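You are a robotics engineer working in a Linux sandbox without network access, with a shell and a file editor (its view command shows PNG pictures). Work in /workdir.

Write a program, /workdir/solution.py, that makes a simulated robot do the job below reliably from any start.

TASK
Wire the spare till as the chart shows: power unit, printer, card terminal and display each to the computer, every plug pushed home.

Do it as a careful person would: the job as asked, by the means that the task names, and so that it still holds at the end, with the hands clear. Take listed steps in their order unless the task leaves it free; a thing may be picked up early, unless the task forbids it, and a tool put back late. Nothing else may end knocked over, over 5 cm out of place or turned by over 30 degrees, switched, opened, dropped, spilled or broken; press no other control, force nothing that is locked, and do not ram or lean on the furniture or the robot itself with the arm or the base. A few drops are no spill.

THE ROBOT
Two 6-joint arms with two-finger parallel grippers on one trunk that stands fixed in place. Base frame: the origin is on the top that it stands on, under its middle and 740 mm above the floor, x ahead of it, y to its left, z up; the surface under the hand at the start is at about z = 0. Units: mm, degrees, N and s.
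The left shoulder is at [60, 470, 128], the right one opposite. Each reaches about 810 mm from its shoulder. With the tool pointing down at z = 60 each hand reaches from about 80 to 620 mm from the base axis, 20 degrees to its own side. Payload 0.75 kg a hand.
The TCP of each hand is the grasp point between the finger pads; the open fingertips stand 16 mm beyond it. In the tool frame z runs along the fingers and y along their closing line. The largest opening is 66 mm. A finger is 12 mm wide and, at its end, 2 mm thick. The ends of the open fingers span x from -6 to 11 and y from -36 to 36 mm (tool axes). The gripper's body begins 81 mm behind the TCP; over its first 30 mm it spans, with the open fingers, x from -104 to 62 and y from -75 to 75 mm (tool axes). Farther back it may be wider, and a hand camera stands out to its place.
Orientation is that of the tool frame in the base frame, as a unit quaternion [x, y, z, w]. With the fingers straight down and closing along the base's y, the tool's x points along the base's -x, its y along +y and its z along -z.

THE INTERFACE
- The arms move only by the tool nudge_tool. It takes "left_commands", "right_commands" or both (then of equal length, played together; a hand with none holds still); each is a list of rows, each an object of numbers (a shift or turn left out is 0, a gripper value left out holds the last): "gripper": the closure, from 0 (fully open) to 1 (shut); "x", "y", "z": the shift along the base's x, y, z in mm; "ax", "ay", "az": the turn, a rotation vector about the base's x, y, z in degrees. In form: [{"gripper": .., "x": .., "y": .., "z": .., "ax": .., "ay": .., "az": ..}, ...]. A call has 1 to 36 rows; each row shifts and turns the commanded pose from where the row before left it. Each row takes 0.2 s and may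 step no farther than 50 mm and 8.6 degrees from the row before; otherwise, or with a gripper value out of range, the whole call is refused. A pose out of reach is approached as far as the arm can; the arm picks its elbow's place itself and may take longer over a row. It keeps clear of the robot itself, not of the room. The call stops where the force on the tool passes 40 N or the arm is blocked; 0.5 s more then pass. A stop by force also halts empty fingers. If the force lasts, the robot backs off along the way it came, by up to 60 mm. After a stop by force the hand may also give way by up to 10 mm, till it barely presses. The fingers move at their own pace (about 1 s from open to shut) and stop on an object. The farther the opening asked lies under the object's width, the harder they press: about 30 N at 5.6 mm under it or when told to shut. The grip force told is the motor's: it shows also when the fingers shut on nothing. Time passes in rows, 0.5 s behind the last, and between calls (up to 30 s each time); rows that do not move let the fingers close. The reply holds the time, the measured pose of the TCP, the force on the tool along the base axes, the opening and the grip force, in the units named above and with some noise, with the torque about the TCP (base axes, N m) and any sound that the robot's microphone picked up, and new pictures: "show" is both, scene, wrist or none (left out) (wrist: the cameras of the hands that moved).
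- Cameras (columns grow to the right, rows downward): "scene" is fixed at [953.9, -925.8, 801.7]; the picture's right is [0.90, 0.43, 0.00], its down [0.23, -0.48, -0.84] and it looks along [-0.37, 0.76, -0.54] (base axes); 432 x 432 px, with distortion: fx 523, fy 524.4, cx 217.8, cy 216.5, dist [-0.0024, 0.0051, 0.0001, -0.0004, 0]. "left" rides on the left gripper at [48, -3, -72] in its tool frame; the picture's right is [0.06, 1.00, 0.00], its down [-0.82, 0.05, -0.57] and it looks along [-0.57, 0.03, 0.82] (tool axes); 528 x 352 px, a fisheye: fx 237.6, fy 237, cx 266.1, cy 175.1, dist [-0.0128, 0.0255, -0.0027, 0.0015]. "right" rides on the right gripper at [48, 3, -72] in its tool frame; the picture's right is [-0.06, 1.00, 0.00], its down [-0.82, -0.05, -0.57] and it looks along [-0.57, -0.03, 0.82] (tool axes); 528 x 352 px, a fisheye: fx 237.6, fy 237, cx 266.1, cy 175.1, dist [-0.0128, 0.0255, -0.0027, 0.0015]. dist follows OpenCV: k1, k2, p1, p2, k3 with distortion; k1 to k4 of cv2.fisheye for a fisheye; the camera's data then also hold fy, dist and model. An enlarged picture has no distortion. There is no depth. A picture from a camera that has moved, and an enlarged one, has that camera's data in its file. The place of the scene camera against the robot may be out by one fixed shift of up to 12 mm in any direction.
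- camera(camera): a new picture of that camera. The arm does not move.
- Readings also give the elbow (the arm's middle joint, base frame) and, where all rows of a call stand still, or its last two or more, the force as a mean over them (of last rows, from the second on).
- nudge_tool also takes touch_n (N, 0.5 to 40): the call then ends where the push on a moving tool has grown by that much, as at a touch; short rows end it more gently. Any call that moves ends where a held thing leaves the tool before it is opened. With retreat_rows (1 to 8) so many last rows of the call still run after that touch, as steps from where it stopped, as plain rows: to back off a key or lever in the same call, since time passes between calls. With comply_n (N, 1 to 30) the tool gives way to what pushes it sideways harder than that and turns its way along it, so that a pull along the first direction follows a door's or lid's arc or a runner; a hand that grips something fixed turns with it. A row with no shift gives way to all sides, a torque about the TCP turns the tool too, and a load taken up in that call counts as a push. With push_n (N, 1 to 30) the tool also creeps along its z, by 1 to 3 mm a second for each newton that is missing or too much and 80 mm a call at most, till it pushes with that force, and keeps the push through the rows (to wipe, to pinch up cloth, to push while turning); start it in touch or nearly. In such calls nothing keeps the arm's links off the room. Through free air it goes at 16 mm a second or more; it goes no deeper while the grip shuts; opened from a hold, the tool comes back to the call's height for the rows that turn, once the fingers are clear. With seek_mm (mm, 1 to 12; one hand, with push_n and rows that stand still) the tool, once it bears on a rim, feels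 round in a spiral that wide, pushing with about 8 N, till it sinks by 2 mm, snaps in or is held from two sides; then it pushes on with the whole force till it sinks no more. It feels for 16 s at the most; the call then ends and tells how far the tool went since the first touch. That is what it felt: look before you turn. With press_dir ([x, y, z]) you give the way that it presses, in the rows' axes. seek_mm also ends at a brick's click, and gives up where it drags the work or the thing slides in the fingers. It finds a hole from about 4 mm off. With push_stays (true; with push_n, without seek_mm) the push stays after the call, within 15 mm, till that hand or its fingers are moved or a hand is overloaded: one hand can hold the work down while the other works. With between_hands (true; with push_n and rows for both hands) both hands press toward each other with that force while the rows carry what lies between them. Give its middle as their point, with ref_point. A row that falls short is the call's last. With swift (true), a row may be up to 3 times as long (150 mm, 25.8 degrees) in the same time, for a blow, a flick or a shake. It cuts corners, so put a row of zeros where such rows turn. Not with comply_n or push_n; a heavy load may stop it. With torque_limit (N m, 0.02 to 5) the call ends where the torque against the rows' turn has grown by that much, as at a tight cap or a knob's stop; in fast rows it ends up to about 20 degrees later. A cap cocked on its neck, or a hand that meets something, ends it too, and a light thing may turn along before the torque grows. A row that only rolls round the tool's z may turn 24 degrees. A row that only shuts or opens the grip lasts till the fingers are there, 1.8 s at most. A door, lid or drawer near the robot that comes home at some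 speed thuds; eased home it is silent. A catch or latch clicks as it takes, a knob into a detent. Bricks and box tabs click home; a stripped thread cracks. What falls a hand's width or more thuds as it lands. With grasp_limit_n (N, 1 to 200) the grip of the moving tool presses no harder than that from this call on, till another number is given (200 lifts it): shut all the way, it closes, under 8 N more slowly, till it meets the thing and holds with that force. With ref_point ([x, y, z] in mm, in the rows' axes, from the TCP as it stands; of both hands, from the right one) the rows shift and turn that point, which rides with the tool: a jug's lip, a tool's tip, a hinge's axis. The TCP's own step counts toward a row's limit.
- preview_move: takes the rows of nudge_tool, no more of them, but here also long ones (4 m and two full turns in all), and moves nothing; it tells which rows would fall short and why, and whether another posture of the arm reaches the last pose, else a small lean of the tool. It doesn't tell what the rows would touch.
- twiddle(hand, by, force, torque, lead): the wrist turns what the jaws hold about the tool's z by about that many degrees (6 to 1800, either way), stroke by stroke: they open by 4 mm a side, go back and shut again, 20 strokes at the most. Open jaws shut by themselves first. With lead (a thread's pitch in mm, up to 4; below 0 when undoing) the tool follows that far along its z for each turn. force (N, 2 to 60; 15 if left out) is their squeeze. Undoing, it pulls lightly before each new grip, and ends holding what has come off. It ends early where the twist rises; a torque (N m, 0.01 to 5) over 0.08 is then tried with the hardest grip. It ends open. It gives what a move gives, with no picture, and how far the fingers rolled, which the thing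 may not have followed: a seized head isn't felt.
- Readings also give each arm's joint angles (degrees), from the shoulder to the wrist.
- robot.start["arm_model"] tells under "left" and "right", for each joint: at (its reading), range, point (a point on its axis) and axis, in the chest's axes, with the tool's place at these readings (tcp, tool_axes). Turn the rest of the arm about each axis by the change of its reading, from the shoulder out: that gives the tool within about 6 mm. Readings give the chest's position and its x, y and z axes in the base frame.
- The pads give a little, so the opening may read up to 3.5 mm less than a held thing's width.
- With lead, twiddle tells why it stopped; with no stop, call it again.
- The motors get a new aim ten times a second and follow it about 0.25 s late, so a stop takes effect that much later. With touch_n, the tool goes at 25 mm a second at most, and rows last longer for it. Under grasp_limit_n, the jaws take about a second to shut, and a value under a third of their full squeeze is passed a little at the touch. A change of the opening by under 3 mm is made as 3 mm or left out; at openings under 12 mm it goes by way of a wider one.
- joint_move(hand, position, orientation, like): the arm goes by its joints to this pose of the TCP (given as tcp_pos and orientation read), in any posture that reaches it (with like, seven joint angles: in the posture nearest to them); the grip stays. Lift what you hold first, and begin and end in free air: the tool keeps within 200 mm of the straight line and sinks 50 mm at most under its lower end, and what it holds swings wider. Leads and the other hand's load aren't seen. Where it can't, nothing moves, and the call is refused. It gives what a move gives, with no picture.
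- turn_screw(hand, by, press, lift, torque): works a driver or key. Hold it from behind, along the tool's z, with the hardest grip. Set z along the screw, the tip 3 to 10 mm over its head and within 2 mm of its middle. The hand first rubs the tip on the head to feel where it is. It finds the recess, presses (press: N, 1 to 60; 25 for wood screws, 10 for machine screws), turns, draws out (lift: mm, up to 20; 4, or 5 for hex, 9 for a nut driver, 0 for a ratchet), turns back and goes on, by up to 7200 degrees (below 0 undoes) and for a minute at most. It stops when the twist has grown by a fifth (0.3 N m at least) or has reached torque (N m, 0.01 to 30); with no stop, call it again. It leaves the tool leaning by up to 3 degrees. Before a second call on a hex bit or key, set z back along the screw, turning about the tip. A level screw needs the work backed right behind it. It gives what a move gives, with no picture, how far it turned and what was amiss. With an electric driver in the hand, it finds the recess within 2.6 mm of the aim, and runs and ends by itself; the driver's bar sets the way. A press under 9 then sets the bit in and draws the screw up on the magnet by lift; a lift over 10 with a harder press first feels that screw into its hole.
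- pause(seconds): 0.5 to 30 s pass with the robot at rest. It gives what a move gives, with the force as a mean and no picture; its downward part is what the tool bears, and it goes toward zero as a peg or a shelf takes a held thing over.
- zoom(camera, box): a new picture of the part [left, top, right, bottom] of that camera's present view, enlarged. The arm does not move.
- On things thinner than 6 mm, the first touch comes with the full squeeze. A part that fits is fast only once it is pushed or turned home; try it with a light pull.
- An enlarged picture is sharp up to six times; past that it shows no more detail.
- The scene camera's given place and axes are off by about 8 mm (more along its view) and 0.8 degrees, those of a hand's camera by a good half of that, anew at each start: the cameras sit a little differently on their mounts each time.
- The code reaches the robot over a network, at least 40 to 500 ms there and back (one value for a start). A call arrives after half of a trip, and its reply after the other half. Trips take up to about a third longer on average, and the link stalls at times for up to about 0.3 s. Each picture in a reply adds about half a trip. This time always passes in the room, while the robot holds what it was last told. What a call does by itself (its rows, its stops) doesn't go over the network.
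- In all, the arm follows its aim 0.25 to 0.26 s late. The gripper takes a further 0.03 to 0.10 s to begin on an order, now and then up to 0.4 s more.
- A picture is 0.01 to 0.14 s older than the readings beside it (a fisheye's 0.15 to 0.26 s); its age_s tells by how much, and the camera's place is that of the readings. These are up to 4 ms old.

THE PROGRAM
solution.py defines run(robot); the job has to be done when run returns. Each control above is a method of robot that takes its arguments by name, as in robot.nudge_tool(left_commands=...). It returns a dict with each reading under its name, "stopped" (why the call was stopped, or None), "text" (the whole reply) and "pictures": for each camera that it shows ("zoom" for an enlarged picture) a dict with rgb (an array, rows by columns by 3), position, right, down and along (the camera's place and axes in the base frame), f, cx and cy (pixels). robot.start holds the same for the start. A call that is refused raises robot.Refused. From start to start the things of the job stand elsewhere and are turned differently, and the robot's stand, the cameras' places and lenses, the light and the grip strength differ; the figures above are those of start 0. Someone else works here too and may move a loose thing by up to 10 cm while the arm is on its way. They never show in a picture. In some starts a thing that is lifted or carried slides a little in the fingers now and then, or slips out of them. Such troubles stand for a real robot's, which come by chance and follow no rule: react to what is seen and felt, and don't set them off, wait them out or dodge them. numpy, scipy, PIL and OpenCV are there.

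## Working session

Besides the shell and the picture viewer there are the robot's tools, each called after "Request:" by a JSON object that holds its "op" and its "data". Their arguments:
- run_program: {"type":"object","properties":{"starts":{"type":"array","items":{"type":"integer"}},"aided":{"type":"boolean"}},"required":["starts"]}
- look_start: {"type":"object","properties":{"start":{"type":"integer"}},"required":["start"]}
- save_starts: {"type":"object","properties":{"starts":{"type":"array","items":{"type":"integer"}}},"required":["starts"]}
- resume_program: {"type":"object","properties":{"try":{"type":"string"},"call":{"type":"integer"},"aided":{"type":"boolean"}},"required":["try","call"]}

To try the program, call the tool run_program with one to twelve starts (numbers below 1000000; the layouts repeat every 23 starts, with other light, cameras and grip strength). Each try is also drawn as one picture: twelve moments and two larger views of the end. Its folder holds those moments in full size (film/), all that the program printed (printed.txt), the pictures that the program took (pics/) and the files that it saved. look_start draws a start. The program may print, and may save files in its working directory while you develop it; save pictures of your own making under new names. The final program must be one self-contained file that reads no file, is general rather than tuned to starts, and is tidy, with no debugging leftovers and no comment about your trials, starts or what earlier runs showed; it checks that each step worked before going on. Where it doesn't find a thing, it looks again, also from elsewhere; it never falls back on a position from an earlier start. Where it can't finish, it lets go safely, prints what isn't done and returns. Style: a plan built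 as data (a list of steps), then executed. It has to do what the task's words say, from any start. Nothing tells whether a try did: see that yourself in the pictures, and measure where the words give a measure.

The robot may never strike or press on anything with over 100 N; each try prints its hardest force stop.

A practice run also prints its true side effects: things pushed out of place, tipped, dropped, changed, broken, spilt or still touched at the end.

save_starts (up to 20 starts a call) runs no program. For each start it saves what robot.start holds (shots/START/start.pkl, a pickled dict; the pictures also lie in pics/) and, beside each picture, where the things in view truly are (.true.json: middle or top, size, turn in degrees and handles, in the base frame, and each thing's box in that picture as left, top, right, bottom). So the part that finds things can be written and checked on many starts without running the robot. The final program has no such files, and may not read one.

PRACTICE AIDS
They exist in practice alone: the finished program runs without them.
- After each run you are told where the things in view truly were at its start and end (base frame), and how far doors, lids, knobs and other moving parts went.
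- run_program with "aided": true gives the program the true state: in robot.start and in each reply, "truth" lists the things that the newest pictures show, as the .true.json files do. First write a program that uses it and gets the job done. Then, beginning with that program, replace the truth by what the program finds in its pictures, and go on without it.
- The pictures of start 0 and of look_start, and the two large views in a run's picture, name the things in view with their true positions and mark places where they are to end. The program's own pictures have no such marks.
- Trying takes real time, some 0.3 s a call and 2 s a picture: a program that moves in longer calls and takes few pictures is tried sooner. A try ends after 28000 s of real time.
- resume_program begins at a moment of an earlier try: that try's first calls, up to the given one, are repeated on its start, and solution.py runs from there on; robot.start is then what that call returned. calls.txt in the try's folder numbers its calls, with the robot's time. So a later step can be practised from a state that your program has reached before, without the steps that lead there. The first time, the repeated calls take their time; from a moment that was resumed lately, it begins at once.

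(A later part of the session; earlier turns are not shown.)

View /workdir/v/a.png

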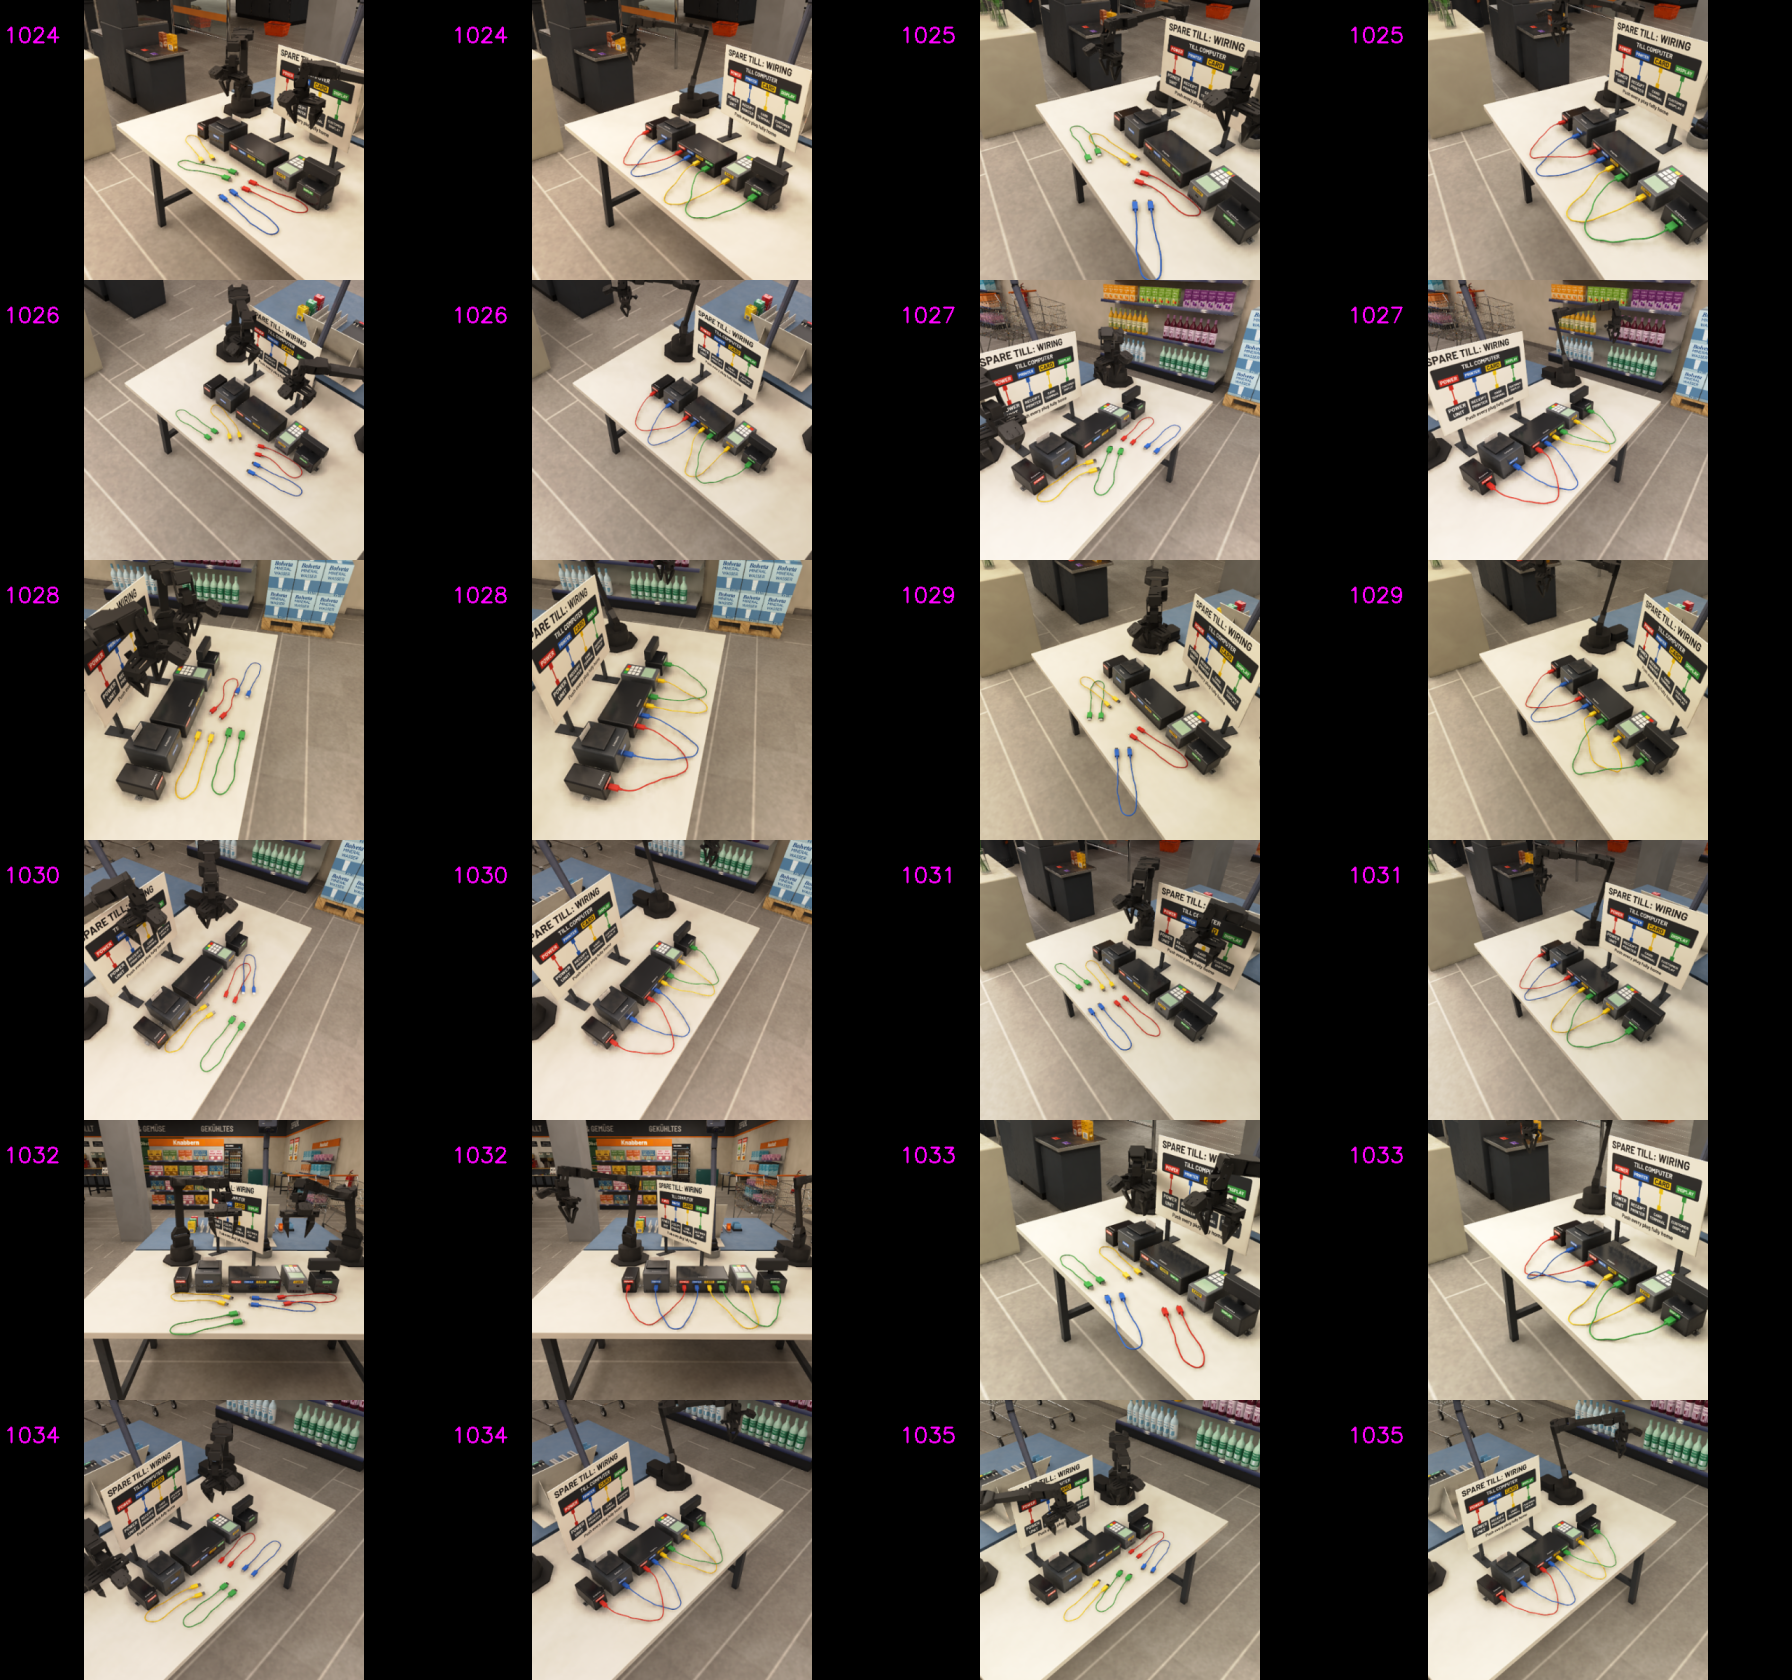

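```bash
cd /workdir; sed -n 1,420p solution.py
```

```text
"""Wires the spare till: each coloured lead joins the computer to the device labelled in its colour.

Lengths are in mm and angles in degrees. Poses are 4 x 4 frames. A plug's x points to its tip, a
socket's x into its device, and the z of both is up.
"""
from collections import namedtuple
from contextlib import suppress
from itertools import chain, combinations, cycle, permutations, product

import cv2
import numpy as np
from scipy.ndimage import gaussian_filter, map_coordinates
from scipy.sparse.csgraph import connected_components, dijkstra
from scipy.spatial import cKDTree
from scipy.spatial.transform import Rotation

# ------------------------------------------------------------------------------ the things of the job

DEVICES = {"red": "power unit", "blue": "printer", "yellow": "card terminal", "green": "display"}
COLOURS = tuple(DEVICES)
HUES = {"red": (0, 27), "blue": (222, 36), "yellow": (52, 24), "green": (125, 44)}

BODY = {colour: np.array([15, 10.5 if colour == "green" else 8, 6.0]) for colour in COLOURS}
TIP = {"red": (9.6, 2.72, 2.72), "blue": (9, 6, 2.25), "yellow": (13, 5.87, 4), "green": (9, 7, 2.25)}
ROUNDING, RELIEF, CHAMFER, LYING_Z = 1.85, 10.0, 1.65, 6.0
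RIM = {"red": (3.7, 3.7), "blue": (7.1, 3.15), "yellow": (6.95, 4.95), "green": (8.1, 3.15)}
LABEL, LABEL_UP, SOCKET_Z = (20.1, 6.3), 19.7, 36.0
PORTS = dict(zip(COLOURS, (-78.0, -26.0, 26.0, 78.0)))  # the computer's sockets, along its face
CORD_Z, LEAD_WIDTH = 2.0, 50.0  # a slack lead lies in a U, with its plugs side by side
BEND_BACK, HALF_LEAD = 228.0, 243.0  # from the plugs to the U's bend, straight and along the cord
TABLE_FRONT, TABLE_HALF, ROW_HALF = 245.0, 700.0, 375.0  # from the middle of the computer's face
CHART_HALF, CHART_TOP, CHART_PITCH = 215.0, 420.0, 93.3
CHART_MARKS = (((36, 12.5), 310.0), ((7.5, 9.2), 282.8), ((7.5, 9.2), 221.8))  # of each colour: half sizes, height

# Boxes of a housing: from and to behind its face, half width, height.
HOUSINGS = {
    "computer": [(0, 140, 110, 72)],
    "power unit": [(0, 110, 30, 70)],
    "printer": [(0, 140, 55, 96), (33, 108, 48, 108), (98, 112, 40, 135)],
    "card terminal": [(0, 150, 40, 72)],
    "display": [(0, 75, 50, 70), (46, 74, 67, 138)],
}


class Trouble(Exception):
    """A step did not work."""


# ------------------------------------------------------------------------------------------ geometry

X, Y, Z = range(3)
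CORNERS = np.array(list(product((-1.0, 1.0), repeat=3)))


def shift(x=0.0, y=0.0, z=0.0):
    place = np.stack(np.broadcast_arrays(x, y, z), -1)
    T = np.tile(np.eye(4), place.shape[:-1] + (1, 1))
    T[..., :3, 3] = place
    return T


def turn(axis, angle):
    T = np.tile(np.eye(4), np.shape(angle) + (1, 1))
    i, j = (axis + 1) % 3, (axis + 2) % 3
    T[..., i, i] = T[..., j, j] = np.cos(np.radians(angle))
    T[..., j, i] = np.sin(np.radians(angle))
    T[..., i, j] = -T[..., j, i]
    return T


def flat(x, y, z, yaw):
    return shift(x, y, z) @ turn(Z, yaw)


def frame(rotation, place):
    T = shift(*place)
    T[:3, :3] = rotation.as_matrix()
    return T


def twist(x):
    return frame(Rotation.from_rotvec(np.radians(x[3:6])), x[:3])


def untwist(T):
    return np.r_[T[:3, 3], Rotation.from_matrix(T[:3, :3]).as_rotvec(degrees=True)]


def apply(T, points):
    points = np.asarray(points, float)
    if T.ndim == 2:
        return points @ T[:3, :3].T + T[:3, 3]
    return points @ np.swapaxes(T[..., :3, :3], -1, -2) + T[..., None, :3, 3]


def step_between(A, B):
    """Shift and rotation vector, in the base's axes, that lead from pose A to pose B."""
    return np.r_[B[:3, 3] - A[:3, 3], untwist(B @ inverse(A))[3:]]


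def medoid(poses):
    """The pose that agrees best with the others, and the earlier of two."""
    return min(poses, key=lambda pose: round(sum(length(step_between(pose, other)) for other in poses), 3))


def bearing(v):
    return np.degrees(np.arctan2(v[..., 1], v[..., 0]))


def yaw_of(T):
    return bearing(T[..., 0])


def wrap(angle):
    return (angle + 180) % 360 - 180


def length(v):
    return np.linalg.norm(v, axis=-1)


def unit(v):
    return np.asarray(v, float) / np.maximum(length(v), 1e-12)[..., None]


def lattice(*axes):
    return np.array(list(product(*axes)), float)


def options(*choices):
    return lattice(*choices).T


inverse = np.linalg.inv


def linearised(function, x):
    value = function(x)
    return value, np.stack([(function(x + d) - value) * 1e3 for d in np.eye(len(x)) * 1e-3], -1)


def solve(residuals, x, spread, scale=1.0, rounds=2):
    """Robust Gauss-Newton fit of values that are expected within their spread of zero."""
    x, spread = np.array(x, float), np.asarray(spread, float)
    for _ in range(rounds):
        r, J = linearised(lambda x: residuals(x) / scale, x)
        step = np.zeros(len(x))
        for _ in range(4):
            w = 1 / (1 + ((r + J @ step) / 2) ** 2)
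            step = -np.linalg.solve(J.T @ (J * w[:, None]) + np.diag(spread ** -2), J.T @ (w * r) + x / spread ** 2)
        x += step
    return x


# ---------------------------------------------------------------------------------------- kinematics

SIDES = {"left": 1, "right": -1}
UPPER_ARM, FOREARM, HAND, KINK = 305.9, 300.0, 199.7, 11.24
JOINT_LOW, JOINT_HIGH = np.array([-175, -104, 2, -175, -105, -175]), np.array([175, 70, 178, 175, 126, 175])
JOINT_SIGNS = {"left": np.array([-1, 1, 1, -1, 1, -1]), "right": np.ones(6)}
FULL_REACH = 602.5


def shoulder(side):
    return np.array([60.0, 470.0 * SIDES[side], 128.0])


def stretch(side, poses):
    return length(poses[..., :2, 3] - shoulder(side)[:2])


def links(side, joints):
    """Frames of the upper arm, the forearm and the tool."""
    q = np.moveaxis(np.asarray(joints, float), -1, 0)
    upper = shift(*shoulder(side)) @ turn(Z, q[0]) @ turn(Y, q[1] + KINK)
    fore = upper @ shift(z=UPPER_ARM) @ turn(Y, q[2] - KINK)
    return upper, fore, fore @ shift(z=FOREARM) @ turn(Z, q[3]) @ turn(Y, q[4]) @ turn(Z, q[5]) @ shift(z=HAND)


def tool_at(side, joints):
    return links(side, joints)[2]


def wrist_of(side, tool):
    return tool[..., :3, 3] - HAND * tool[..., :3, 2] - shoulder(side)


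def joints_for(side, tool):
    """Joint angles for a pose of the tool. Out of reach, the arm stretches towards it."""
    wrist = wrist_of(side, tool)
    span = np.clip(length(wrist), 50, FULL_REACH)
    bend = np.arccos((span ** 2 - UPPER_ARM ** 2 - FOREARM ** 2) / (2 * UPPER_ARM * FOREARM))
    pitch = np.arctan2(length(wrist[..., :2]), wrist[..., 2]) - np.arctan2(
        FOREARM * np.sin(bend), UPPER_ARM + FOREARM * np.cos(bend))
    waist, pitch, bend = np.degrees([np.arctan2(wrist[..., 1], wrist[..., 0]), pitch, bend])
    M = turn(Y, -pitch - bend) @ turn(Z, -waist) @ tool
    hand = np.degrees([np.arctan2(M[..., 1, 2], M[..., 0, 2]), np.arccos(np.clip(M[..., 2, 2], -1, 1)),
                       np.arctan2(M[..., 2, 1], -M[..., 2, 0])])
    return np.stack([waist, pitch - KINK, bend + KINK, *hand], -1)


def jacobian(side, joints, carried=np.eye(4)):
    """Step of a frame that rides on the tool, for one degree of each joint."""
    here = tool_at(side, joints) @ carried
    return np.stack([100 * step_between(here, T) for T in tool_at(side, joints + np.eye(6) / 100) @ carried], 1)


def pointing_down(heading, lean=0.0):
    """The tool with its camera behind the heading; with a lean, the wrist is ahead of the fingers."""
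    return turn(Z, heading) @ turn(Y, 180 + np.asarray(lean))


def finger_rings(gap):
    """Corners of cross-sections of both fingers, from the tips up."""
    return np.array([[lattice((-1.5 - 0.364 * up, 8.4 + 0.196 * up + 0.2 * max(up - 35, 0)),
                              (s * (gap / 2 + 0.075 * up), s * (gap / 2 + min(1.7 + 0.447 * up, 26))), [16 - up])
                      for up in (0, 8, 16, 26, 36, 46, 56, 66, 73)] for s in (-1, 1)])


GRIPPER_HULL = np.concatenate([
    lattice((-19, 19), np.linspace(-76, 76, 7), [-72]), lattice((-35, 35), (-25, 0, 25), (-72, -97)),
    lattice((46, 68), (-13, 13), (-71, -93)), lattice((-60, -79, -98), (-23, 0, 23), [-96]),
    lattice([-114], (-20, -7, 7, 20), [-117]), lattice((-35, 35), (-35, 35), (-150, -200))])
LINK_HULL = lattice((-30, 30), (-68, -23, 23, 68), np.linspace(30, 330, 11))


def clearance(boxes, points):
    """Least distance of the points from upright boxes, each a frame and its half sizes."""
    least = np.full(points.shape[:-2], np.inf)
    for T, half in boxes:
        beyond = np.abs((points - T[:3, 3]) @ T[:3, :3]) - half
        distance = length(np.maximum(beyond, 0)) + np.minimum(beyond.max(-1), 0)
        least = np.minimum(least, distance.min(-1))
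    return least


def base_clearance(side, tool):
    """Room that the gripper has left at its own arm's base, by which of its sides faces it."""
    outward = (tool[..., :3, 3] - shoulder(side)) * [1, 1, 0]
    x, y = (np.sum(unit(outward) * tool[..., :3, axis], -1) for axis in (X, Y))
    return length(outward) - 134 - 28 * np.maximum(x, 0) - 42 * np.abs(y) + np.maximum(tool[..., 2, 3] - 80, 0)


def arm_clearance(boxes, side, joints, gap):
    """Room between an arm and the boxes. The links and the table get some more than the gripper."""
    upper, fore, tool = links(side, joints)
    body, rings = apply(tool, GRIPPER_HULL), finger_rings(gap)
    backs = np.linspace(rings[:, 5:, 1], rings[:, 5:, 3], 6)[1:-1]
    hand = np.concatenate([body, apply(tool, rings.reshape(-1, 3)), apply(tool, backs.reshape(-1, 3))], -2)
    arm = np.concatenate([apply(upper, LINK_HULL), apply(fore, LINK_HULL)], -2)
    return np.min([clearance(boxes, hand), clearance(boxes, arm) - 4, body[..., 2].min(-1) - 15,
                   base_clearance(side, tool)], 0)


# -------------------------------------------------------------------------------------------- vision

VIVID, PALE = 0.24, 0.14  # the least saturation of a coloured thing, and of a label that its text washes out


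def white_gains(rgb):
    pixels = np.asarray(rgb)[::3, ::3].reshape(-1, 3).astype(float)
    top = pixels.max(1)
    pixels = pixels[(top < 252) & (top > 60) & (pixels.min(1) > 0.6 * top)]
    pixels = pixels[pixels.sum(1) >= np.percentile(pixels.sum(1), 60)]
    return (1 / np.median(pixels / pixels.mean(1, keepdims=True), axis=0)).astype(np.float32)


def colourness(img, colour, relative=True):
    hue, saturation, top = cv2.split(cv2.cvtColor(img, cv2.COLOR_RGB2HSV))
    middle, width = HUES[colour]
    return np.clip((width - np.abs(wrap(hue - middle))) / 8, 0, 1) * saturation * top / (top + 30 if relative else 255)


def closing(img, size):
    return cv2.morphologyEx(img, cv2.MORPH_CLOSE, np.ones((size, size)))


def sample(img, uv, outside=np.nan):
    uv = np.asarray(uv, np.float32)
    count = uv.size // 2
    values = cv2.remap(img, np.resize(uv, (count // 1024 + 1, 1024, 2)), None, cv2.INTER_LINEAR,
                       borderValue=(outside,) * 4)
    return values.reshape(-1, *img.shape[2:])[:count].reshape(uv.shape[:-1] + img.shape[2:])


def camera_pose(picture):
    axes = np.array([picture["right"], picture["down"], picture["along"]], float).T
    return frame(Rotation.from_matrix(axes), picture["position"])


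class View:
    """An undistorted picture, its camera's pose, and the pixels that are known to show nothing of use."""

    def __init__(self, picture, gains, pose):
        self.img = np.minimum(picture["rgb"] * gains, 255 * np.min(gains), dtype=np.float32)  # glare stays white
        self.focal, self.centre = picture["f"], np.array([picture["cx"], picture["cy"]]) - 0.5
        self.pose = pose
        self.hidden = np.zeros(self.img.shape[:2], np.uint8)

    def pixels(self, local):
        return local[..., :2] / np.maximum(local[..., 2:], 1e-3) * self.focal + self.centre

    def project(self, points):
        return self.pixels(apply(inverse(self.pose), points))

    def rays(self, uv):
        xy = (np.asarray(uv, float) - self.centre) / self.focal
        return unit(np.concatenate([xy, np.ones_like(xy[..., :1])], -1)) @ self.pose[:3, :3].T

    def at_height(self, uv, z):
        rays = self.rays(uv)
        return self.pose[:3, 3] + rays * (z - self.pose[2, 3]) / np.minimum(rays[..., 2:], -1e-3)

    def scale_at(self, points):
        return self.focal / np.maximum(apply(inverse(self.pose), points)[..., 2], 1)

    def cover(self, solids, grow=0):
        """The pixels that convex solids, each given by its corners, cover."""
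        mask = np.zeros_like(self.hidden)
        for corners in solids:
            hull = cv2.convexHull(np.clip(self.project(corners), -1e4, 1e4).round().astype(np.int32))
            cv2.fillConvexPoly(mask, hull, 1)
            cv2.polylines(mask, [hull], True, 1, 2 * grow + 1)
        return mask

    def coloured(self, colour, least=VIVID):
        return ((colourness(self.img, colour) > least) & (self.hidden == 0)).astype(np.uint8)

    def around(self, point, radius):
        """The part of this view about a point."""
        uv = self.project(point + CORNERS * radius)
        size = np.array(self.img.shape[1::-1])
        u, v = low = np.clip(uv.min(0) - 12, 0, size - 2).astype(int)
        right, bottom = np.clip(uv.max(0) + 12, low + 2, size).astype(int)
        cx, cy = self.centre - low + 0.5
        part = View({"rgb": self.img[v:bottom, u:right], "f": self.focal, "cx": cx, "cy": cy}, 1, self.pose)
        part.hidden = np.ascontiguousarray(self.hidden[v:bottom, u:right])
        return part


def snap(signal, uv, normal, reach, blur, ridge=False):
    """Moves outline points along their normals to the signal's steepest fall, or to its ridge."""
    step, half = (blur / 4, 12) if ridge else (max(0.5, blur / 2), 4)
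    lag = np.arange(-half, half + 1) * step / blur
    kernel = (1 - lag ** 2 if ridge else -lag) * np.exp(-0.5 * lag ** 2)
    kernel = (kernel - kernel.mean()) / kernel.clip(0).sum()
    count = int(np.ceil(reach / step)) + 1 + half
    t = np.arange(-count, count + 1) * step
    profile = sample(signal, uv[:, None] + t[:, None] * normal[:, None])
    response = np.nan_to_num(np.lib.stride_tricks.sliding_window_view(profile, len(kernel), axis=1) @ kernel)
    response = length(response) if response.ndim == 3 else response
    t = t[half:-half]
    k = 1 + np.argmax((response * (1 - 0.4 * (t / t[-1]) ** 2))[:, 1:-1], axis=1)
    a, b, c = (response[np.arange(len(uv)), k + d] for d in (-1, 0, 1))
    offset = t[k] + step * np.clip(0.5 * (c - a) / np.maximum(2 * b - a - c, 1e-9), -1, 1)
    return uv + offset[:, None] * normal, np.where((b >= a) & (b >= c), b, 0)


def fit_outline(view, pose, outline, find, reaches, spread, start=None):
    """Fits a thing's pose to the edges that are found about its outline.

    Gives the pose and the shares of the visible and of the whole outline that lie on edges.
    """
    x = np.zeros(6) if start is None else untwist(inverse(pose) @ start)
    to_camera = inverse(view.pose) @ pose
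    for reach in reaches:
        T = to_camera @ twist(x)
        points, along, outward = outline(inverse(T)[:3, 3])
        uv, ahead, outside = (view.pixels(apply(T, points + d)) for d in (0, 0.1 * along, 0.1 * outward))
        normal = unit(ahead - uv)[:, ::-1] * [1, -1]
        normal *= np.where(np.sum(normal * (outside - uv), 1) < 0, -1, 1)[:, None]
        found, good = find(uv, normal, reach)
        shown = sample(view.hidden, found, 1) == 0
        good &= shown
        if good.sum() < 8:
            return pose, 0.0, 0.0

        def misses(x):
            return np.sum((view.pixels(apply(to_camera @ twist(x), points[good])) - found[good]) * normal[good], 1)

        x = solve(misses, x, spread, max(0.3, reach / 6))
    matched = np.sum(np.abs(misses(x)) < max(0.9, 0.45 * reach))
    return pose @ twist(x), matched / shown.sum(), matched / len(uv)


def edges_of(signal):
    def find(uv, normal, reach):
        found, strength = snap(signal, uv, normal, reach, max(0.8, reach / 8))
        return found, strength > max(0.04, 0.35 * np.percentile(strength, 75))
    return find


def edge(a, b, outward, count):
    """Points of a straight piece of outline, with its direction and the way out at each."""
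    a, b = np.asarray(a, float), np.asarray(b, float)
    t = (np.arange(count)[:, None] + 0.5) / count
    return np.stack([a + t * (b - a), np.tile(unit(b - a), (count, 1)), np.tile(outward, (count, 1))])


def rectangle(half, up, counts):
    w, h = half
    return np.concatenate([piece for s in (-1, 1) for piece in (
        edge([0, 1 - w, up + s * h], [0, w - 1, up + s * h], [0, 0, s], counts[0]),
        edge([0, s * w, up + 0.9 - h], [0, s * w, up + h - 0.9], [0, s, 0], counts[1]))], 1)


def ring(x, radius, count=16):
    a = np.arange(count) * 2 * np.pi / count
    return np.stack([np.full(count, x), radius * np.cos(a), radius * np.sin(a)], 1)


LABEL_OUTLINE = rectangle(LABEL, LABEL_UP, (14, 6))


def rim_outline(colour):
    if colour != "red":
        return rectangle(RIM[colour], 0, (16, 12))
    out = ring(0, 1, 56)
    return np.stack([RIM[colour][0] * out, np.cross([1, 0, 0], out), out])
```

```bash
cd /workdir; cat dev/src/e_grips.py | head -560 | cut -c1-140 | grep -v DBG | head -c 29000
```

```text
# ------------------------------------------------------------------------------------ choosing grips

PAD = shift(3.5, 0, 12)  # the middle of what the fingertips grip, in the tool's frame
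REAR = -9.0  # where a plug is gripped to be pushed in, from its middle
FINGER_EDGE = np.linspace(*finger_rings(0)[0, [0, -1], 0], 74)  # the slanting one that faces a device's top edge
HOVER = 42.0
SAG = 2.5  # how far a plug's tip dips as the arm gives under the push
UNREADY = 1.5  # the cost of a plug that has to be moved before it can be plugged in
LONG_WAY = 190.0  # a greater turn of the wrist twists the cord, so it is the last resort
SPOT_AXES = range(-195, -44, 15), range(-300, 301, 15), range(-110, 111, 10)  # x, y and yaw before a socket

# How the hand stands to a plug. Roll and skew only serve to reach it: the jaws turn the plug as they shut.
Grip = namedtuple("Grip", "along heading lean roll skew")
# How a socket is served: the arm, its wrist's roll, the leans with their costs, and the cost of each spot.
Entry = namedtuple("Entry", "arm roll leans readiness")
Move = namedtuple("Move", "arm socket plug grip spots")  # with no spots, the plug goes into its socket


def rear_grip(lean):
    """A grip to push a plug in. The more the fingers lean over the device, the farther back they have to be."""
    return Grip(REAR - np.clip(lean / 2, 0, 2), 0, lean, 0, 0)


def jaw_gap(colour, grip):
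    return 2 * BODY[colour][1] + 13 + np.abs(grip.skew) / 3


def above_table(tool, gap, room=1.3):
    """The pose, raised as far as keeps the fingertips off the table."""
    lowest = apply(tool, finger_rings(gap)[:, 0].reshape(-1, 3))[..., 2].min(-1)
    return shift(z=np.maximum(room - lowest, 0)) @ tool


def gripping(colour, plug, grip):
    """The tool's pose to take a plug that lies on the table. A grip far back is as much higher, too."""
    pads = plug @ shift(grip.along, 0, max(REAR - grip.along, 0))
    tool = pads @ turn(Z, grip.skew) @ turn(X, grip.roll) @ pointing_down(grip.heading, grip.lean)
    return above_table(tool @ inverse(PAD), 2 * BODY[colour][1] + 10)


def hold_of(colour, grip):
    """The tool's pose in the frame of the plug, once the jaws have shut."""
    return shift(z=-LYING_Z) @ gripping(colour, shift(z=LYING_Z), grip._replace(roll=0, skew=0))


def tip_of(colour):
    return shift(BODY[colour][0] + TIP[colour][0])


def shortfall(room, enough):
    """A cost that grows from 0 at enough room to 1 at none, and steeply beyond."""
    return np.maximum(1 - room / enough, 0) ** 2 + 10 * np.maximum(-room / enough, 0)


def best_entry(bench, arm, socket, hold):
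    """How a held plug is best tilted about its tip to go home, what that costs, and the wrist's roll there."""
    pitch, roll = options(range(-6, 7), range(-20, 21, 5) if socket.colour == "red" else [0])
    tilts = turn(Y, pitch - SAG) @ turn(X, roll)
    tools = bench.socket_pose(socket) @ shift(TIP[socket.colour][0]) @ tilts @ inverse(tip_of(socket.colour)) @ hold
    joints = joints_for(arm.side, tools)
    cost = (shortfall(arm_clearance(bench.obstacles(), arm.side, joints, 2 * BODY[socket.colour][1]), 6)
            + shortfall(clearance(bench.housings(), apply(tools, FINGER_EDGE)), 5)
            + shortfall(arm.reach_room(tools) - 7, 9) + shortfall(arm.joint_room(joints) - 1, 6)
            + (pitch / 3) ** 2 + np.abs(roll) / 50)
    return cost.min(), tilts[cost.argmin()], joints[cost.argmin(), 5]


def entry_choices(bench, socket):
    """For each arm and each lean of its grip: the cost of serving a socket, that arm and lean, and the wrist's roll."""
    for arm, lean in product(bench.rig.arms, range(-20, 15, 2)):
        cost, _, roll = best_entry(bench, arm, socket, hold_of(socket.colour, rear_grip(lean)))
        yield cost + abs(lean) / 100, arm, lean, roll


def sprung(plugs, mates, side, kept=1.0):
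    """Free plugs, as their springy cord turns them. Friction keeps a share of their turn against it, up to a limit."""
    chord = (plugs - mates)[..., :2, 3]
    splay = 1.35 * np.degrees(np.arcsin(np.clip((length(chord) - LEAD_WIDTH) / 400, 0, 1)))
    off = wrap(bearing(chord) + side * (splay - 90) - yaw_of(plugs))
    return plugs @ turn(Z, off - np.clip(kept * off, -25, 25))


def nearness(tree, points, reach):
    """From 1 on one of the tree's points to 0 that far from all of them."""
    return np.maximum(1 - tree.query(points[..., :2], distance_upper_bound=np.max(reach))[0] / reach, 0) ** 2


class Router:
    """Finds the next move that brings a lead's plugs nearer to their sockets. Costs count in extra moves."""

    def __init__(self, bench, colour, chance):
        self.bench, self.colour, self.chance = bench, colour, chance
        self.boxes = bench.obstacles()
        left, right = bench.sockets(colour)
        self.mate, self.side = {left: right, right: left}, {left: 1, right: -1}
        self.entries = {socket: self.find_entry(socket) for socket in (left, right) if socket not in bench.filled}
        self.others = bench.clutter(colour)

    def strain(self, arm, tool):
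        """Joint angles for a pose near the table, and the cost of being close to the arm's limits there."""
        joints = joints_for(arm.side, tool)
        reach = arm.reach_room(shift(z=15) @ tool) - 2
        return joints, 0.5 * (shortfall(reach, 14) + shortfall(arm.joint_room(joints) - 1, 6))

    def crowding(self, arm, joints):
        return 0.5 * shortfall(arm_clearance(self.boxes, arm.side, joints, 2 * BODY[self.colour][1] + 18) - 2, 8)

    def find_entry(self, socket):
        choices = list(entry_choices(self.bench, socket))
        least, arm, best, roll = min(choices, key=lambda choice: choice[0])
        if least > 4:
            raise Trouble("neither hand reaches the socket")
        leans = {lean: cost - least for cost, its, lean, _ in choices if its is arm and cost < least + 0.5}
        x, y, yaw = np.meshgrid(*SPOT_AXES, indexing="ij")
        spots = self.bench.socket_pose(socket) @ flat(x, y, LYING_Z - SOCKET_Z, yaw)
        readiness = np.full(x.shape, UNREADY)
        for lean in {best, min(leans)}:
            joints, cost = self.strain(arm, gripping(self.colour, spots, rear_grip(lean)))
            cost += leans[lean]
            better = (cost < readiness) & (np.abs(joints[..., 5] - roll) < 150)
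            cost[better] += self.crowding(arm, joints[better])
            readiness[better] = np.minimum(cost, readiness)[better]
        return Entry(arm, roll, leans, gaussian_filter(readiness, (0.7, 0.7, 1.2)))

    def clutter(self, plugs):
        points = apply(plugs, lattice((-26, REAR, 6, 22), [0], [0]))
        return nearness(self.others, points, [22, 36, 26, 20]) @ [0.6, 2.5, 1, 0.5]

    def to_go(self, socket, plugs):
        """The cost of getting a plug that lies like this into its socket."""
        entry, local = self.entries[socket], inverse(self.bench.socket_pose(socket)) @ plugs.reshape(-1, 4, 4)
        x, y, yaw = place = local[:, 0, 3], local[:, 1, 3], yaw_of(local)
        index = [(value - axis.start) / axis.step for value, axis in zip(place, SPOT_AXES)]
        cost = map_coordinates(entry.readiness, index, order=1, cval=UNREADY)
        cost += np.hypot(x + 70, y) / 600 + np.abs(yaw) / 400
        beyond = np.maximum(stretch(entry.arm.side, plugs) - 650, 0)
        return cost.reshape(plugs.shape[:-2]) + beyond / 80 + self.clutter(plugs)

    def afterwards(self, first, plugs):
        """The same for the lead's other plug, once the first is in."""
        second, seated = self.mate[first], self.bench.seated_pose(first)
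        local = apply(inverse(seated), plugs[..., :3, 3])
        hemmed_in = np.clip((55 - self.side[second] * local[..., 1]) / 35, 0, 1.5)
        dragged = np.maximum(length(local) - 260, 0) / 100
        return self.to_go(second, sprung(plugs, seated, self.side[second])) + hemmed_in + dragged

    def outlook(self, plugs):
        """The cost of finishing the lead, with its loose plugs given by their sockets."""
        if len(plugs) == 1:
            (socket, plug), = plugs.items()
            return self.afterwards(self.mate[socket], plug)
        return np.minimum(*(self.to_go(a, plugs[a]) + self.afterwards(a, plugs[b]) for a, b in permutations(plugs)))

    def lay_costs(self, lays):
        return self.outlook({socket: lays @ shift(0, side * LEAD_WIDTH / 2, LYING_Z)
                             for socket, side in self.side.items()})

    def loose_plugs(self):
        """The loose plugs by their sockets, such that the lead does not cross itself."""
        def crossing(plugs):
            return sum(side * apply(inverse(a), b[:3, 3])[1] for side, a, b in zip((1, -1), plugs, plugs[::-1]))

        return dict(zip(self.entries, min(permutations(self.bench.plugs), key=crossing)))

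    def spots(self, socket):
        """Places to put a socket's plug down, with their costs."""
        plugs, mate, side = self.loose_plugs(), self.mate[socket], self.side[socket]
        x, y, yaw = options((62, 78, 95, 115, 140), range(-400, 401, 16), range(60, 301, 12))
        spots = self.bench.row @ flat(x, y, LYING_Z, yaw)
        spots = spots[clearance(self.boxes, apply(spots, [[-30, 0, 0], [0, 0, 0], [28, 0, 0]])) > 25]
        if mate in plugs:
            cost = self.outlook({socket: sprung(spots, plugs[mate], side, 0.55),
                                 mate: sprung(plugs[mate], spots, -side)})
            cost += np.maximum(length((spots - plugs[mate])[:, :3, 3]) - 240, 0) / 100
        else:
            cost = self.outlook({socket: sprung(spots, self.bench.seated_pose(mate), side, 0.27)})
        cord, way = self.bench.cords[self.colour], inverse(plugs[socket]) @ spots
        own = cKDTree(cord[length(cord - plugs[socket][:3, 3]) > 40, :2])
        cost += 0.4 * nearness(own, spots[:, :3, 3], 30) + length(way[:, :3, 3]) / 1000 + np.abs(yaw_of(way)) / 800
        return spots, cost + self.chance(len(spots))

    def set_down(self, arm, hold, wrist_roll, spots, spot_costs):
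        """The best pose in which to let go of a held plug, with its cost."""
        rolls = np.array([0, -12, 12, -24, 24])
        tools = above_table(spots[:, None] @ turn(X, rolls) @ hold, 2 * BODY[self.colour][1] + 10, 2)
        joints, cost = self.strain(arm, tools)
        cost += spot_costs[:, None] + (rolls / 40) ** 2 + shortfall(170 - np.abs(joints[..., 5] - wrist_roll), 20)
        best = np.argsort(cost, axis=None)[:150]
        cost = cost.ravel()[best] + self.crowding(arm, joints.reshape(-1, 6)[best])
        return cost.min(), tools.reshape(-1, 4, 4)[best[cost.argmin()]]

    def best_grip(self, arm, plug, along, heading, lean):
        roll, skew = options((0, -5, 5, -10, 10), (0, -9, 9, -18, 18, -27, 27))
        joints, cost = self.strain(arm, gripping(self.colour, plug, Grip(along, heading, lean, roll, skew)))
        cost += self.crowding(arm, joints) + 0.3 * (roll / 10) ** 2 + 0.2 * (skew / 18) ** 2
        i = cost.argmin()
        return cost[i] + self.chance(1)[0], Grip(along, heading, lean, roll[i], skew[i]), joints[i, 5]

    def moves(self, socket, plugs, detour):
        """The ways to take a socket's plug, to plug it in or to put it elsewhere, each with its cost."""
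        entry, plug, mate = self.entries[socket], plugs[socket], self.mate[socket]
        rest = self.afterwards(socket, plugs[mate]) if mate in plugs else 0
        for lean, extra in entry.leans.items():
            cost, grip, roll = self.best_grip(entry.arm, plug, *rear_grip(lean)[:3])
            if cost < 0.6 + detour and (abs(roll - entry.roll) < LONG_WAY or detour > 1.4):
                yield cost + extra + rest + 0.6 * (grip.roll / 10) ** 2, Move(entry.arm, socket, plug, grip, None)
        spots = self.spots(socket)
        for arm, heading, lean in product(self.bench.rig.arms, (0, 180), (-37, -25, -12, 0, 12, 25, 37)):
            cost, grip, roll = self.best_grip(arm, plug, -2, heading, lean)
            if cost < 1:
                onward = self.set_down(arm, hold_of(self.colour, grip), roll, *spots)[0]
                if onward < 12:
                    yield detour + cost + onward + 0.25 * (lean / 37) ** 2, Move(arm, socket, plug, grip, spots)

    def next_move(self, detour):
        """The best move, given the cost of one that does not plug in."""
        plugs = self.loose_plugs()
        moves = [move for socket in plugs for move in self.moves(socket, plugs, detour)]
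        return min(moves, key=lambda move: move[0])[1] if moves else None


# ------------------------------------------------------------------------------------- carrying leads

FINGERTIP, PINCH_GAP = shift(3.5, 0, 16), 18.0

# In the frame of a slack lead, which is between its plugs: its points, and the way of its bend as it is laid.
SLACK_LEAD = np.r_[lattice(range(25, -201, -15), (-25, 25), [0]), lattice([-222], (-15, 15), [0])]
LAYING = shift([38, 38, -20, -90, -148, -194, -220, -BEND_BACK], 0, [305, 250, 218, 180, 138, 90, 45, 8])
LIFTING = shift([0, 0, 25, 70, 110], 0, [0, HOVER, 140, 230, 305])  # from where the bend lay

# A hold on a cord: where, how its normal is turned from the lead's heading, how the hand stands, and the lift.
Pinch = namedtuple("Pinch", "cost arm spot off heading lean lift")
Haul = namedtuple("Haul", "cost pinch lay swing laying final")


def cheapest(hauls):
    return min((haul for haul in hauls if haul.cost < 12), key=lambda haul: haul.cost, default=None)


def within_reach(arm, tools):
    """The poses, tilted about the fingertips towards the shoulder as far as the arm's reach demands."""
    points = (tools @ FINGERTIP)[..., :3, 3]
    pivot = flat(*np.moveaxis(points, -1, 0), bearing(points - shoulder(arm.side)))
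    local, tilt = inverse(pivot) @ tools, np.zeros(tools.shape[:-2])
    for _ in range(14):
        tilt += np.clip((14 - arm.reach_room(pivot @ turn(Y, -tilt) @ local)) / 3.7, 0, 8)
    return pivot @ turn(Y, -tilt) @ local


def pinching(arm, places, heading, lean):
    """The tool's poses to hold a cord at these frames. It leans less once it is well off the table."""
    lean = lean * np.interp(places[..., 2, 3], (60, 250), (1, 0.25))
    return within_reach(arm, places @ pointing_down(heading, lean) @ inverse(FINGERTIP))


class Hauler:
    """Plans how a whole lead is lifted by its bend and laid down slack, clear of the others."""

    def __init__(self, bench, colour, chance):
        self.bench, self.colour, self.chance = bench, colour, chance
        self.boxes, self.others = bench.obstacles(), bench.clutter(colour)

    def way_costs(self, arm, tools):
        """The cost of following poses, which run along the last of their axes."""
        joints = joints_for(arm.side, tools)
        steps = np.diff(joints, axis=-2)
        cost = 0.5 * (shortfall(arm.reach_room(tools), 8) + shortfall(arm.joint_room(joints) - 1, 8)
                      + shortfall(np.minimum(85 - np.abs(joints[..., 3]), joints[..., 4] - 25), 15)).max(-1)
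        cost += 9 * (np.abs(steps).max((-1, -2), initial=0) > 90)
        fair = cost < 2
        passed = np.concatenate([joints, *(joints[..., 1:, :] - share * steps for share in (0.33, 0.67))], -2)[fair]
        cost[fair] += 0.5 * shortfall(arm_clearance(self.boxes, arm.side, passed, PINCH_GAP) - 3, 12).max(-1)
        return cost

    def pinch_costs(self, arm, lifts):
        """For the ways of lifting a cord, the costs and poses of each stand of the hand, and those stands."""
        heading, lean = options((-90, 90), range(-48, 49, 12))
        tools = pinching(arm, lifts[:, None], heading[:, None], lean[:, None])
        roll = np.degrees(np.arcsin(tools[:, :, 0, 2, Y]))
        cluttered = nearness(self.others, apply(lifts[:, 0], lattice((-10, 0, 10), [0], [0])), 16).sum(-1)
        cost = self.way_costs(arm, tools) + (roll / 22) ** 4 + (roll / 40) ** 2 + 0.25 * (lean / 48) ** 2
        return cost + cluttered[:, None], tools, heading, lean

    def pieces(self, points):
        """About each of these points: the cord's middle, its bearing, and a cost if it is not a single line."""
        cord = self.bench.cords[self.colour]
        pieces = [cord[length(cord - point) < 12] for point in points]
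        _, sizes, axes = np.linalg.svd([np.cov(piece.T, bias=True) + np.eye(3) / 9 for piece in pieces])
        return np.array([piece.mean(0) for piece in pieces]), bearing(axes[:, 0]), 3 * (sizes[:, 1] / sizes[:, 0]) ** 2

    def pinches(self, arm, bend):
        """The arm's best holds near the bend, with the camera on either side."""
        cord = self.bench.cords[self.colour]
        near = cord[length(cord - bend[:3, 3]) < 22]
        spots, bearings, extra = self.pieces(near[np.argsort(near @ bend[:3, Y])][::len(near) // 8 + 1])
        offs = (bearings - yaw_of(bend)) % 180 - 90
        lifts = flat(*spots.T[:2], 0, yaw_of(bend))[:, None] @ LIFTING @ turn(Z, offs)[:, None]
        points, aloft = lifts[..., :3, 3], np.array([[0], [0], [0.5], [1], [1]])
        outward = (points - shoulder(arm.side)) * [1, 1, 0]
        points -= aloft * np.maximum(length(outward) - 670, 0)[..., None] * unit(outward)
        if self.bench.local(bend[:3, 3])[0] > 0:
            points += aloft * np.maximum(75 - self.bench.local(points)[..., :1], 0) * self.bench.row[:3, X]
        cost, tools, heading, lean = self.pinch_costs(arm, lifts)
        cost = np.where(cost < 1.5, cost, np.inf)
        cost += (extra + length(spots - bend[:3, 3]) / 80 + (offs / 100) ** 2 + self.chance(len(spots)))[:, None]
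        for way in (-90, 90):
            i, j = np.unravel_index(np.where(heading == way, cost, np.inf).argmin(), cost.shape)
            if np.isfinite(cost[i, j]):
                yield Pinch(cost[i, j], arm, spots[i], offs[i], heading[j], lean[j], tools[i, j])

    def tugs(self, wanted):
        """Each arm's best way to draw the cord, held near a point, to open table on its own side."""
        bench, cord = self.bench, self.bench.cords[self.colour]
        cord = cord[bench.local(cord)[:, 0] < TABLE_FRONT - 8]
        for plug in bench.plugs:
            cord = cord[length(cord - plug[:3, 3]) > 45]
        if len(cord) < 50:
            return
        spots, bearings, extra = self.pieces(cord[::len(cord) // 70 + 1])
        x = bench.local(spots)[:, :1]
        inward = np.clip(x + 115 - bench.local(wanted)[0], 90, 140) - x
        for arm in bench.rig.arms:
            along = np.clip(bench.local(shoulder(arm.side) / 2)[1] - bench.local(wanted)[1], -70, 70)
            steps = shift(inward * [0, 0, 0.5, 1, 1], along * np.array([0, 0, 0, 1, 1]), [0, HOVER, 60, 60, 8])
            places = bench.row @ steps @ inverse(bench.row) @ flat(*spots.T[:2], 0, bearings + 90)[:, None]
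            cost, tools, heading, lean = self.pinch_costs(arm, places)
            cost = np.where(cost < 1.5, cost, np.inf)
            cost += (extra + length(spots - wanted) / 150 + self.chance(len(spots)))[:, None]
            i, j = np.unravel_index(cost.argmin(), cost.shape)
            pinch = Pinch(cost[i, j], arm, spots[i], 0, heading[j], lean[j], tools[i, j, :2])
            yield Haul(pinch.cost, pinch, None, tools[i, j, 2:4], tools[i, j, 4:], False)

    def lays(self):
        """Places where the lead can lie, with the cost of what it lies on and of hanging over the edge."""
        x, y, yaw = options(range(-220, 201, 15), range(-620, 621, 20), range(0, 360, 15))
        lays = self.bench.row @ flat(x, y, 0, yaw)
        x, y, _ = np.moveaxis(self.bench.local(apply(lays, [[35, 0, 0], [-BEND_BACK, 0, 0]])), -1, 0)
        margins = np.minimum(TABLE_FRONT - x, TABLE_HALF - 25 - np.abs(y))
        fits = (margins > [92, -55]).all(1)  # a plug over the edge would drag its lead down
        fits &= (x > np.where(np.abs(y) > ROW_HALF, -280, 0)).all(1)
        lays, overhang = lays[fits], np.maximum([130, 15] - margins[fits], 0).sum(1)
        points = apply(lays, SLACK_LEAD)
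        free = (clearance(self.boxes, points) > 15) & (clearance(self.boxes, apply(lays, [[35, 0, 20]])) > 42)
        for side in SIDES:
            free &= length((points - shoulder(side))[..., :2]).min(1) > 140
        return lays[free], (overhang / 200 + nearness(self.others, points, 20).mean(1))[free]

    def swing(self, arm, ends):
        """The ends of a swing, raised so that the hanging plugs pass over the devices, and its cost."""
        ways = []
        for rise in (0, 40, 80, 120):
            raised = within_reach(arm, shift(z=rise) @ ends)
            joints = arm.course(*joints_for(arm.side, raised), 25)
            plugs = apply(tool_at(arm.side, joints), FINGERTIP[None, :3, 3]) - [0, 0, BEND_BACK + 25]
            room = min(arm_clearance(self.boxes, arm.side, joints, 0).min(), clearance(self.boxes, plugs).min() - 15)
            ways.append((0.3 * (shortfall(room, 20) + shortfall(arm.joint_room(joints).min(), 8)) + rise / 400, raised))
            if room > 20:
                break
        return min(ways, key=lambda way: way[0])

    def layings(self, pinch, lays, costs, final):
        """The best ways to lay the lead from this hold."""
        arm, best = pinch.arm, np.argsort(costs)[:80]
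        places = lays[best, None] @ LAYING @ turn(Z, pinch.off)
        tangent = pointing_down(pinch.heading, pinch.lean)[Y, :3]
        for share in (1, 0.3):
            tools = pinching(arm, places, pinch.heading, share * pinch.lean)
            astray = (inverse(places) @ tools)[..., :3, :3] @ tangent
            cost = (pinch.cost + costs[best] + self.way_costs(arm, tools) + 0.5 * astray[:, -1, 2] ** 2
                    + (wrap(bearing(astray) - 90) ** 2).max(1) / 50 ** 2)
            for i in np.argsort(cost)[:6]:
                extra, swing = self.swing(arm, np.array([pinch.lift[-1], tools[i, 0]]))
                yield Haul(cost[i] + extra, pinch, lays[best[i]], swing, tools[i], final[best[i]])

    def hauls(self, bend, goal_costs, relay_cost):
        """Ways straight to where the goal costs least, or to where the other hand can take the lead on."""
        lays, costs = self.lays()
        goals, bends = costs + goal_costs(lays) + self.chance(len(lays)), lays @ shift(-BEND_BACK)
        spans = {arm: stretch(arm.side, np.array([lays @ LAYING[0], bends])) for arm in self.bench.rig.arms}
        effort = {arm: ((np.maximum(span - 600, 0) / 150) ** 4 + shortfall(span - 120, 100)).sum(0)
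                  for arm, span in spans.items()}
        for arm, other in permutations(effort):
            pinches = list(self.pinches(arm, bend))
            shared = (effort[arm] < 1) & (stretch(other.side, bends) < 730) & bool(pinches)
            relayed = np.where(shared, costs + relay_cost + (goals + effort[other]).min(), np.inf)
            relayed[shared] += 1.5 * self.pinch_costs(other, bends[shared, None])[0].min(1)
            relayed += np.maximum(stretch(other.side, bends) - 600, 0) / 300
            relayed += nearness(self.others, bends[:, :3, 3], 40)
            for pinch in pinches:
                yield from self.layings(pinch, lays, np.minimum(goals, relayed) + effort[arm], goals < relayed)
```

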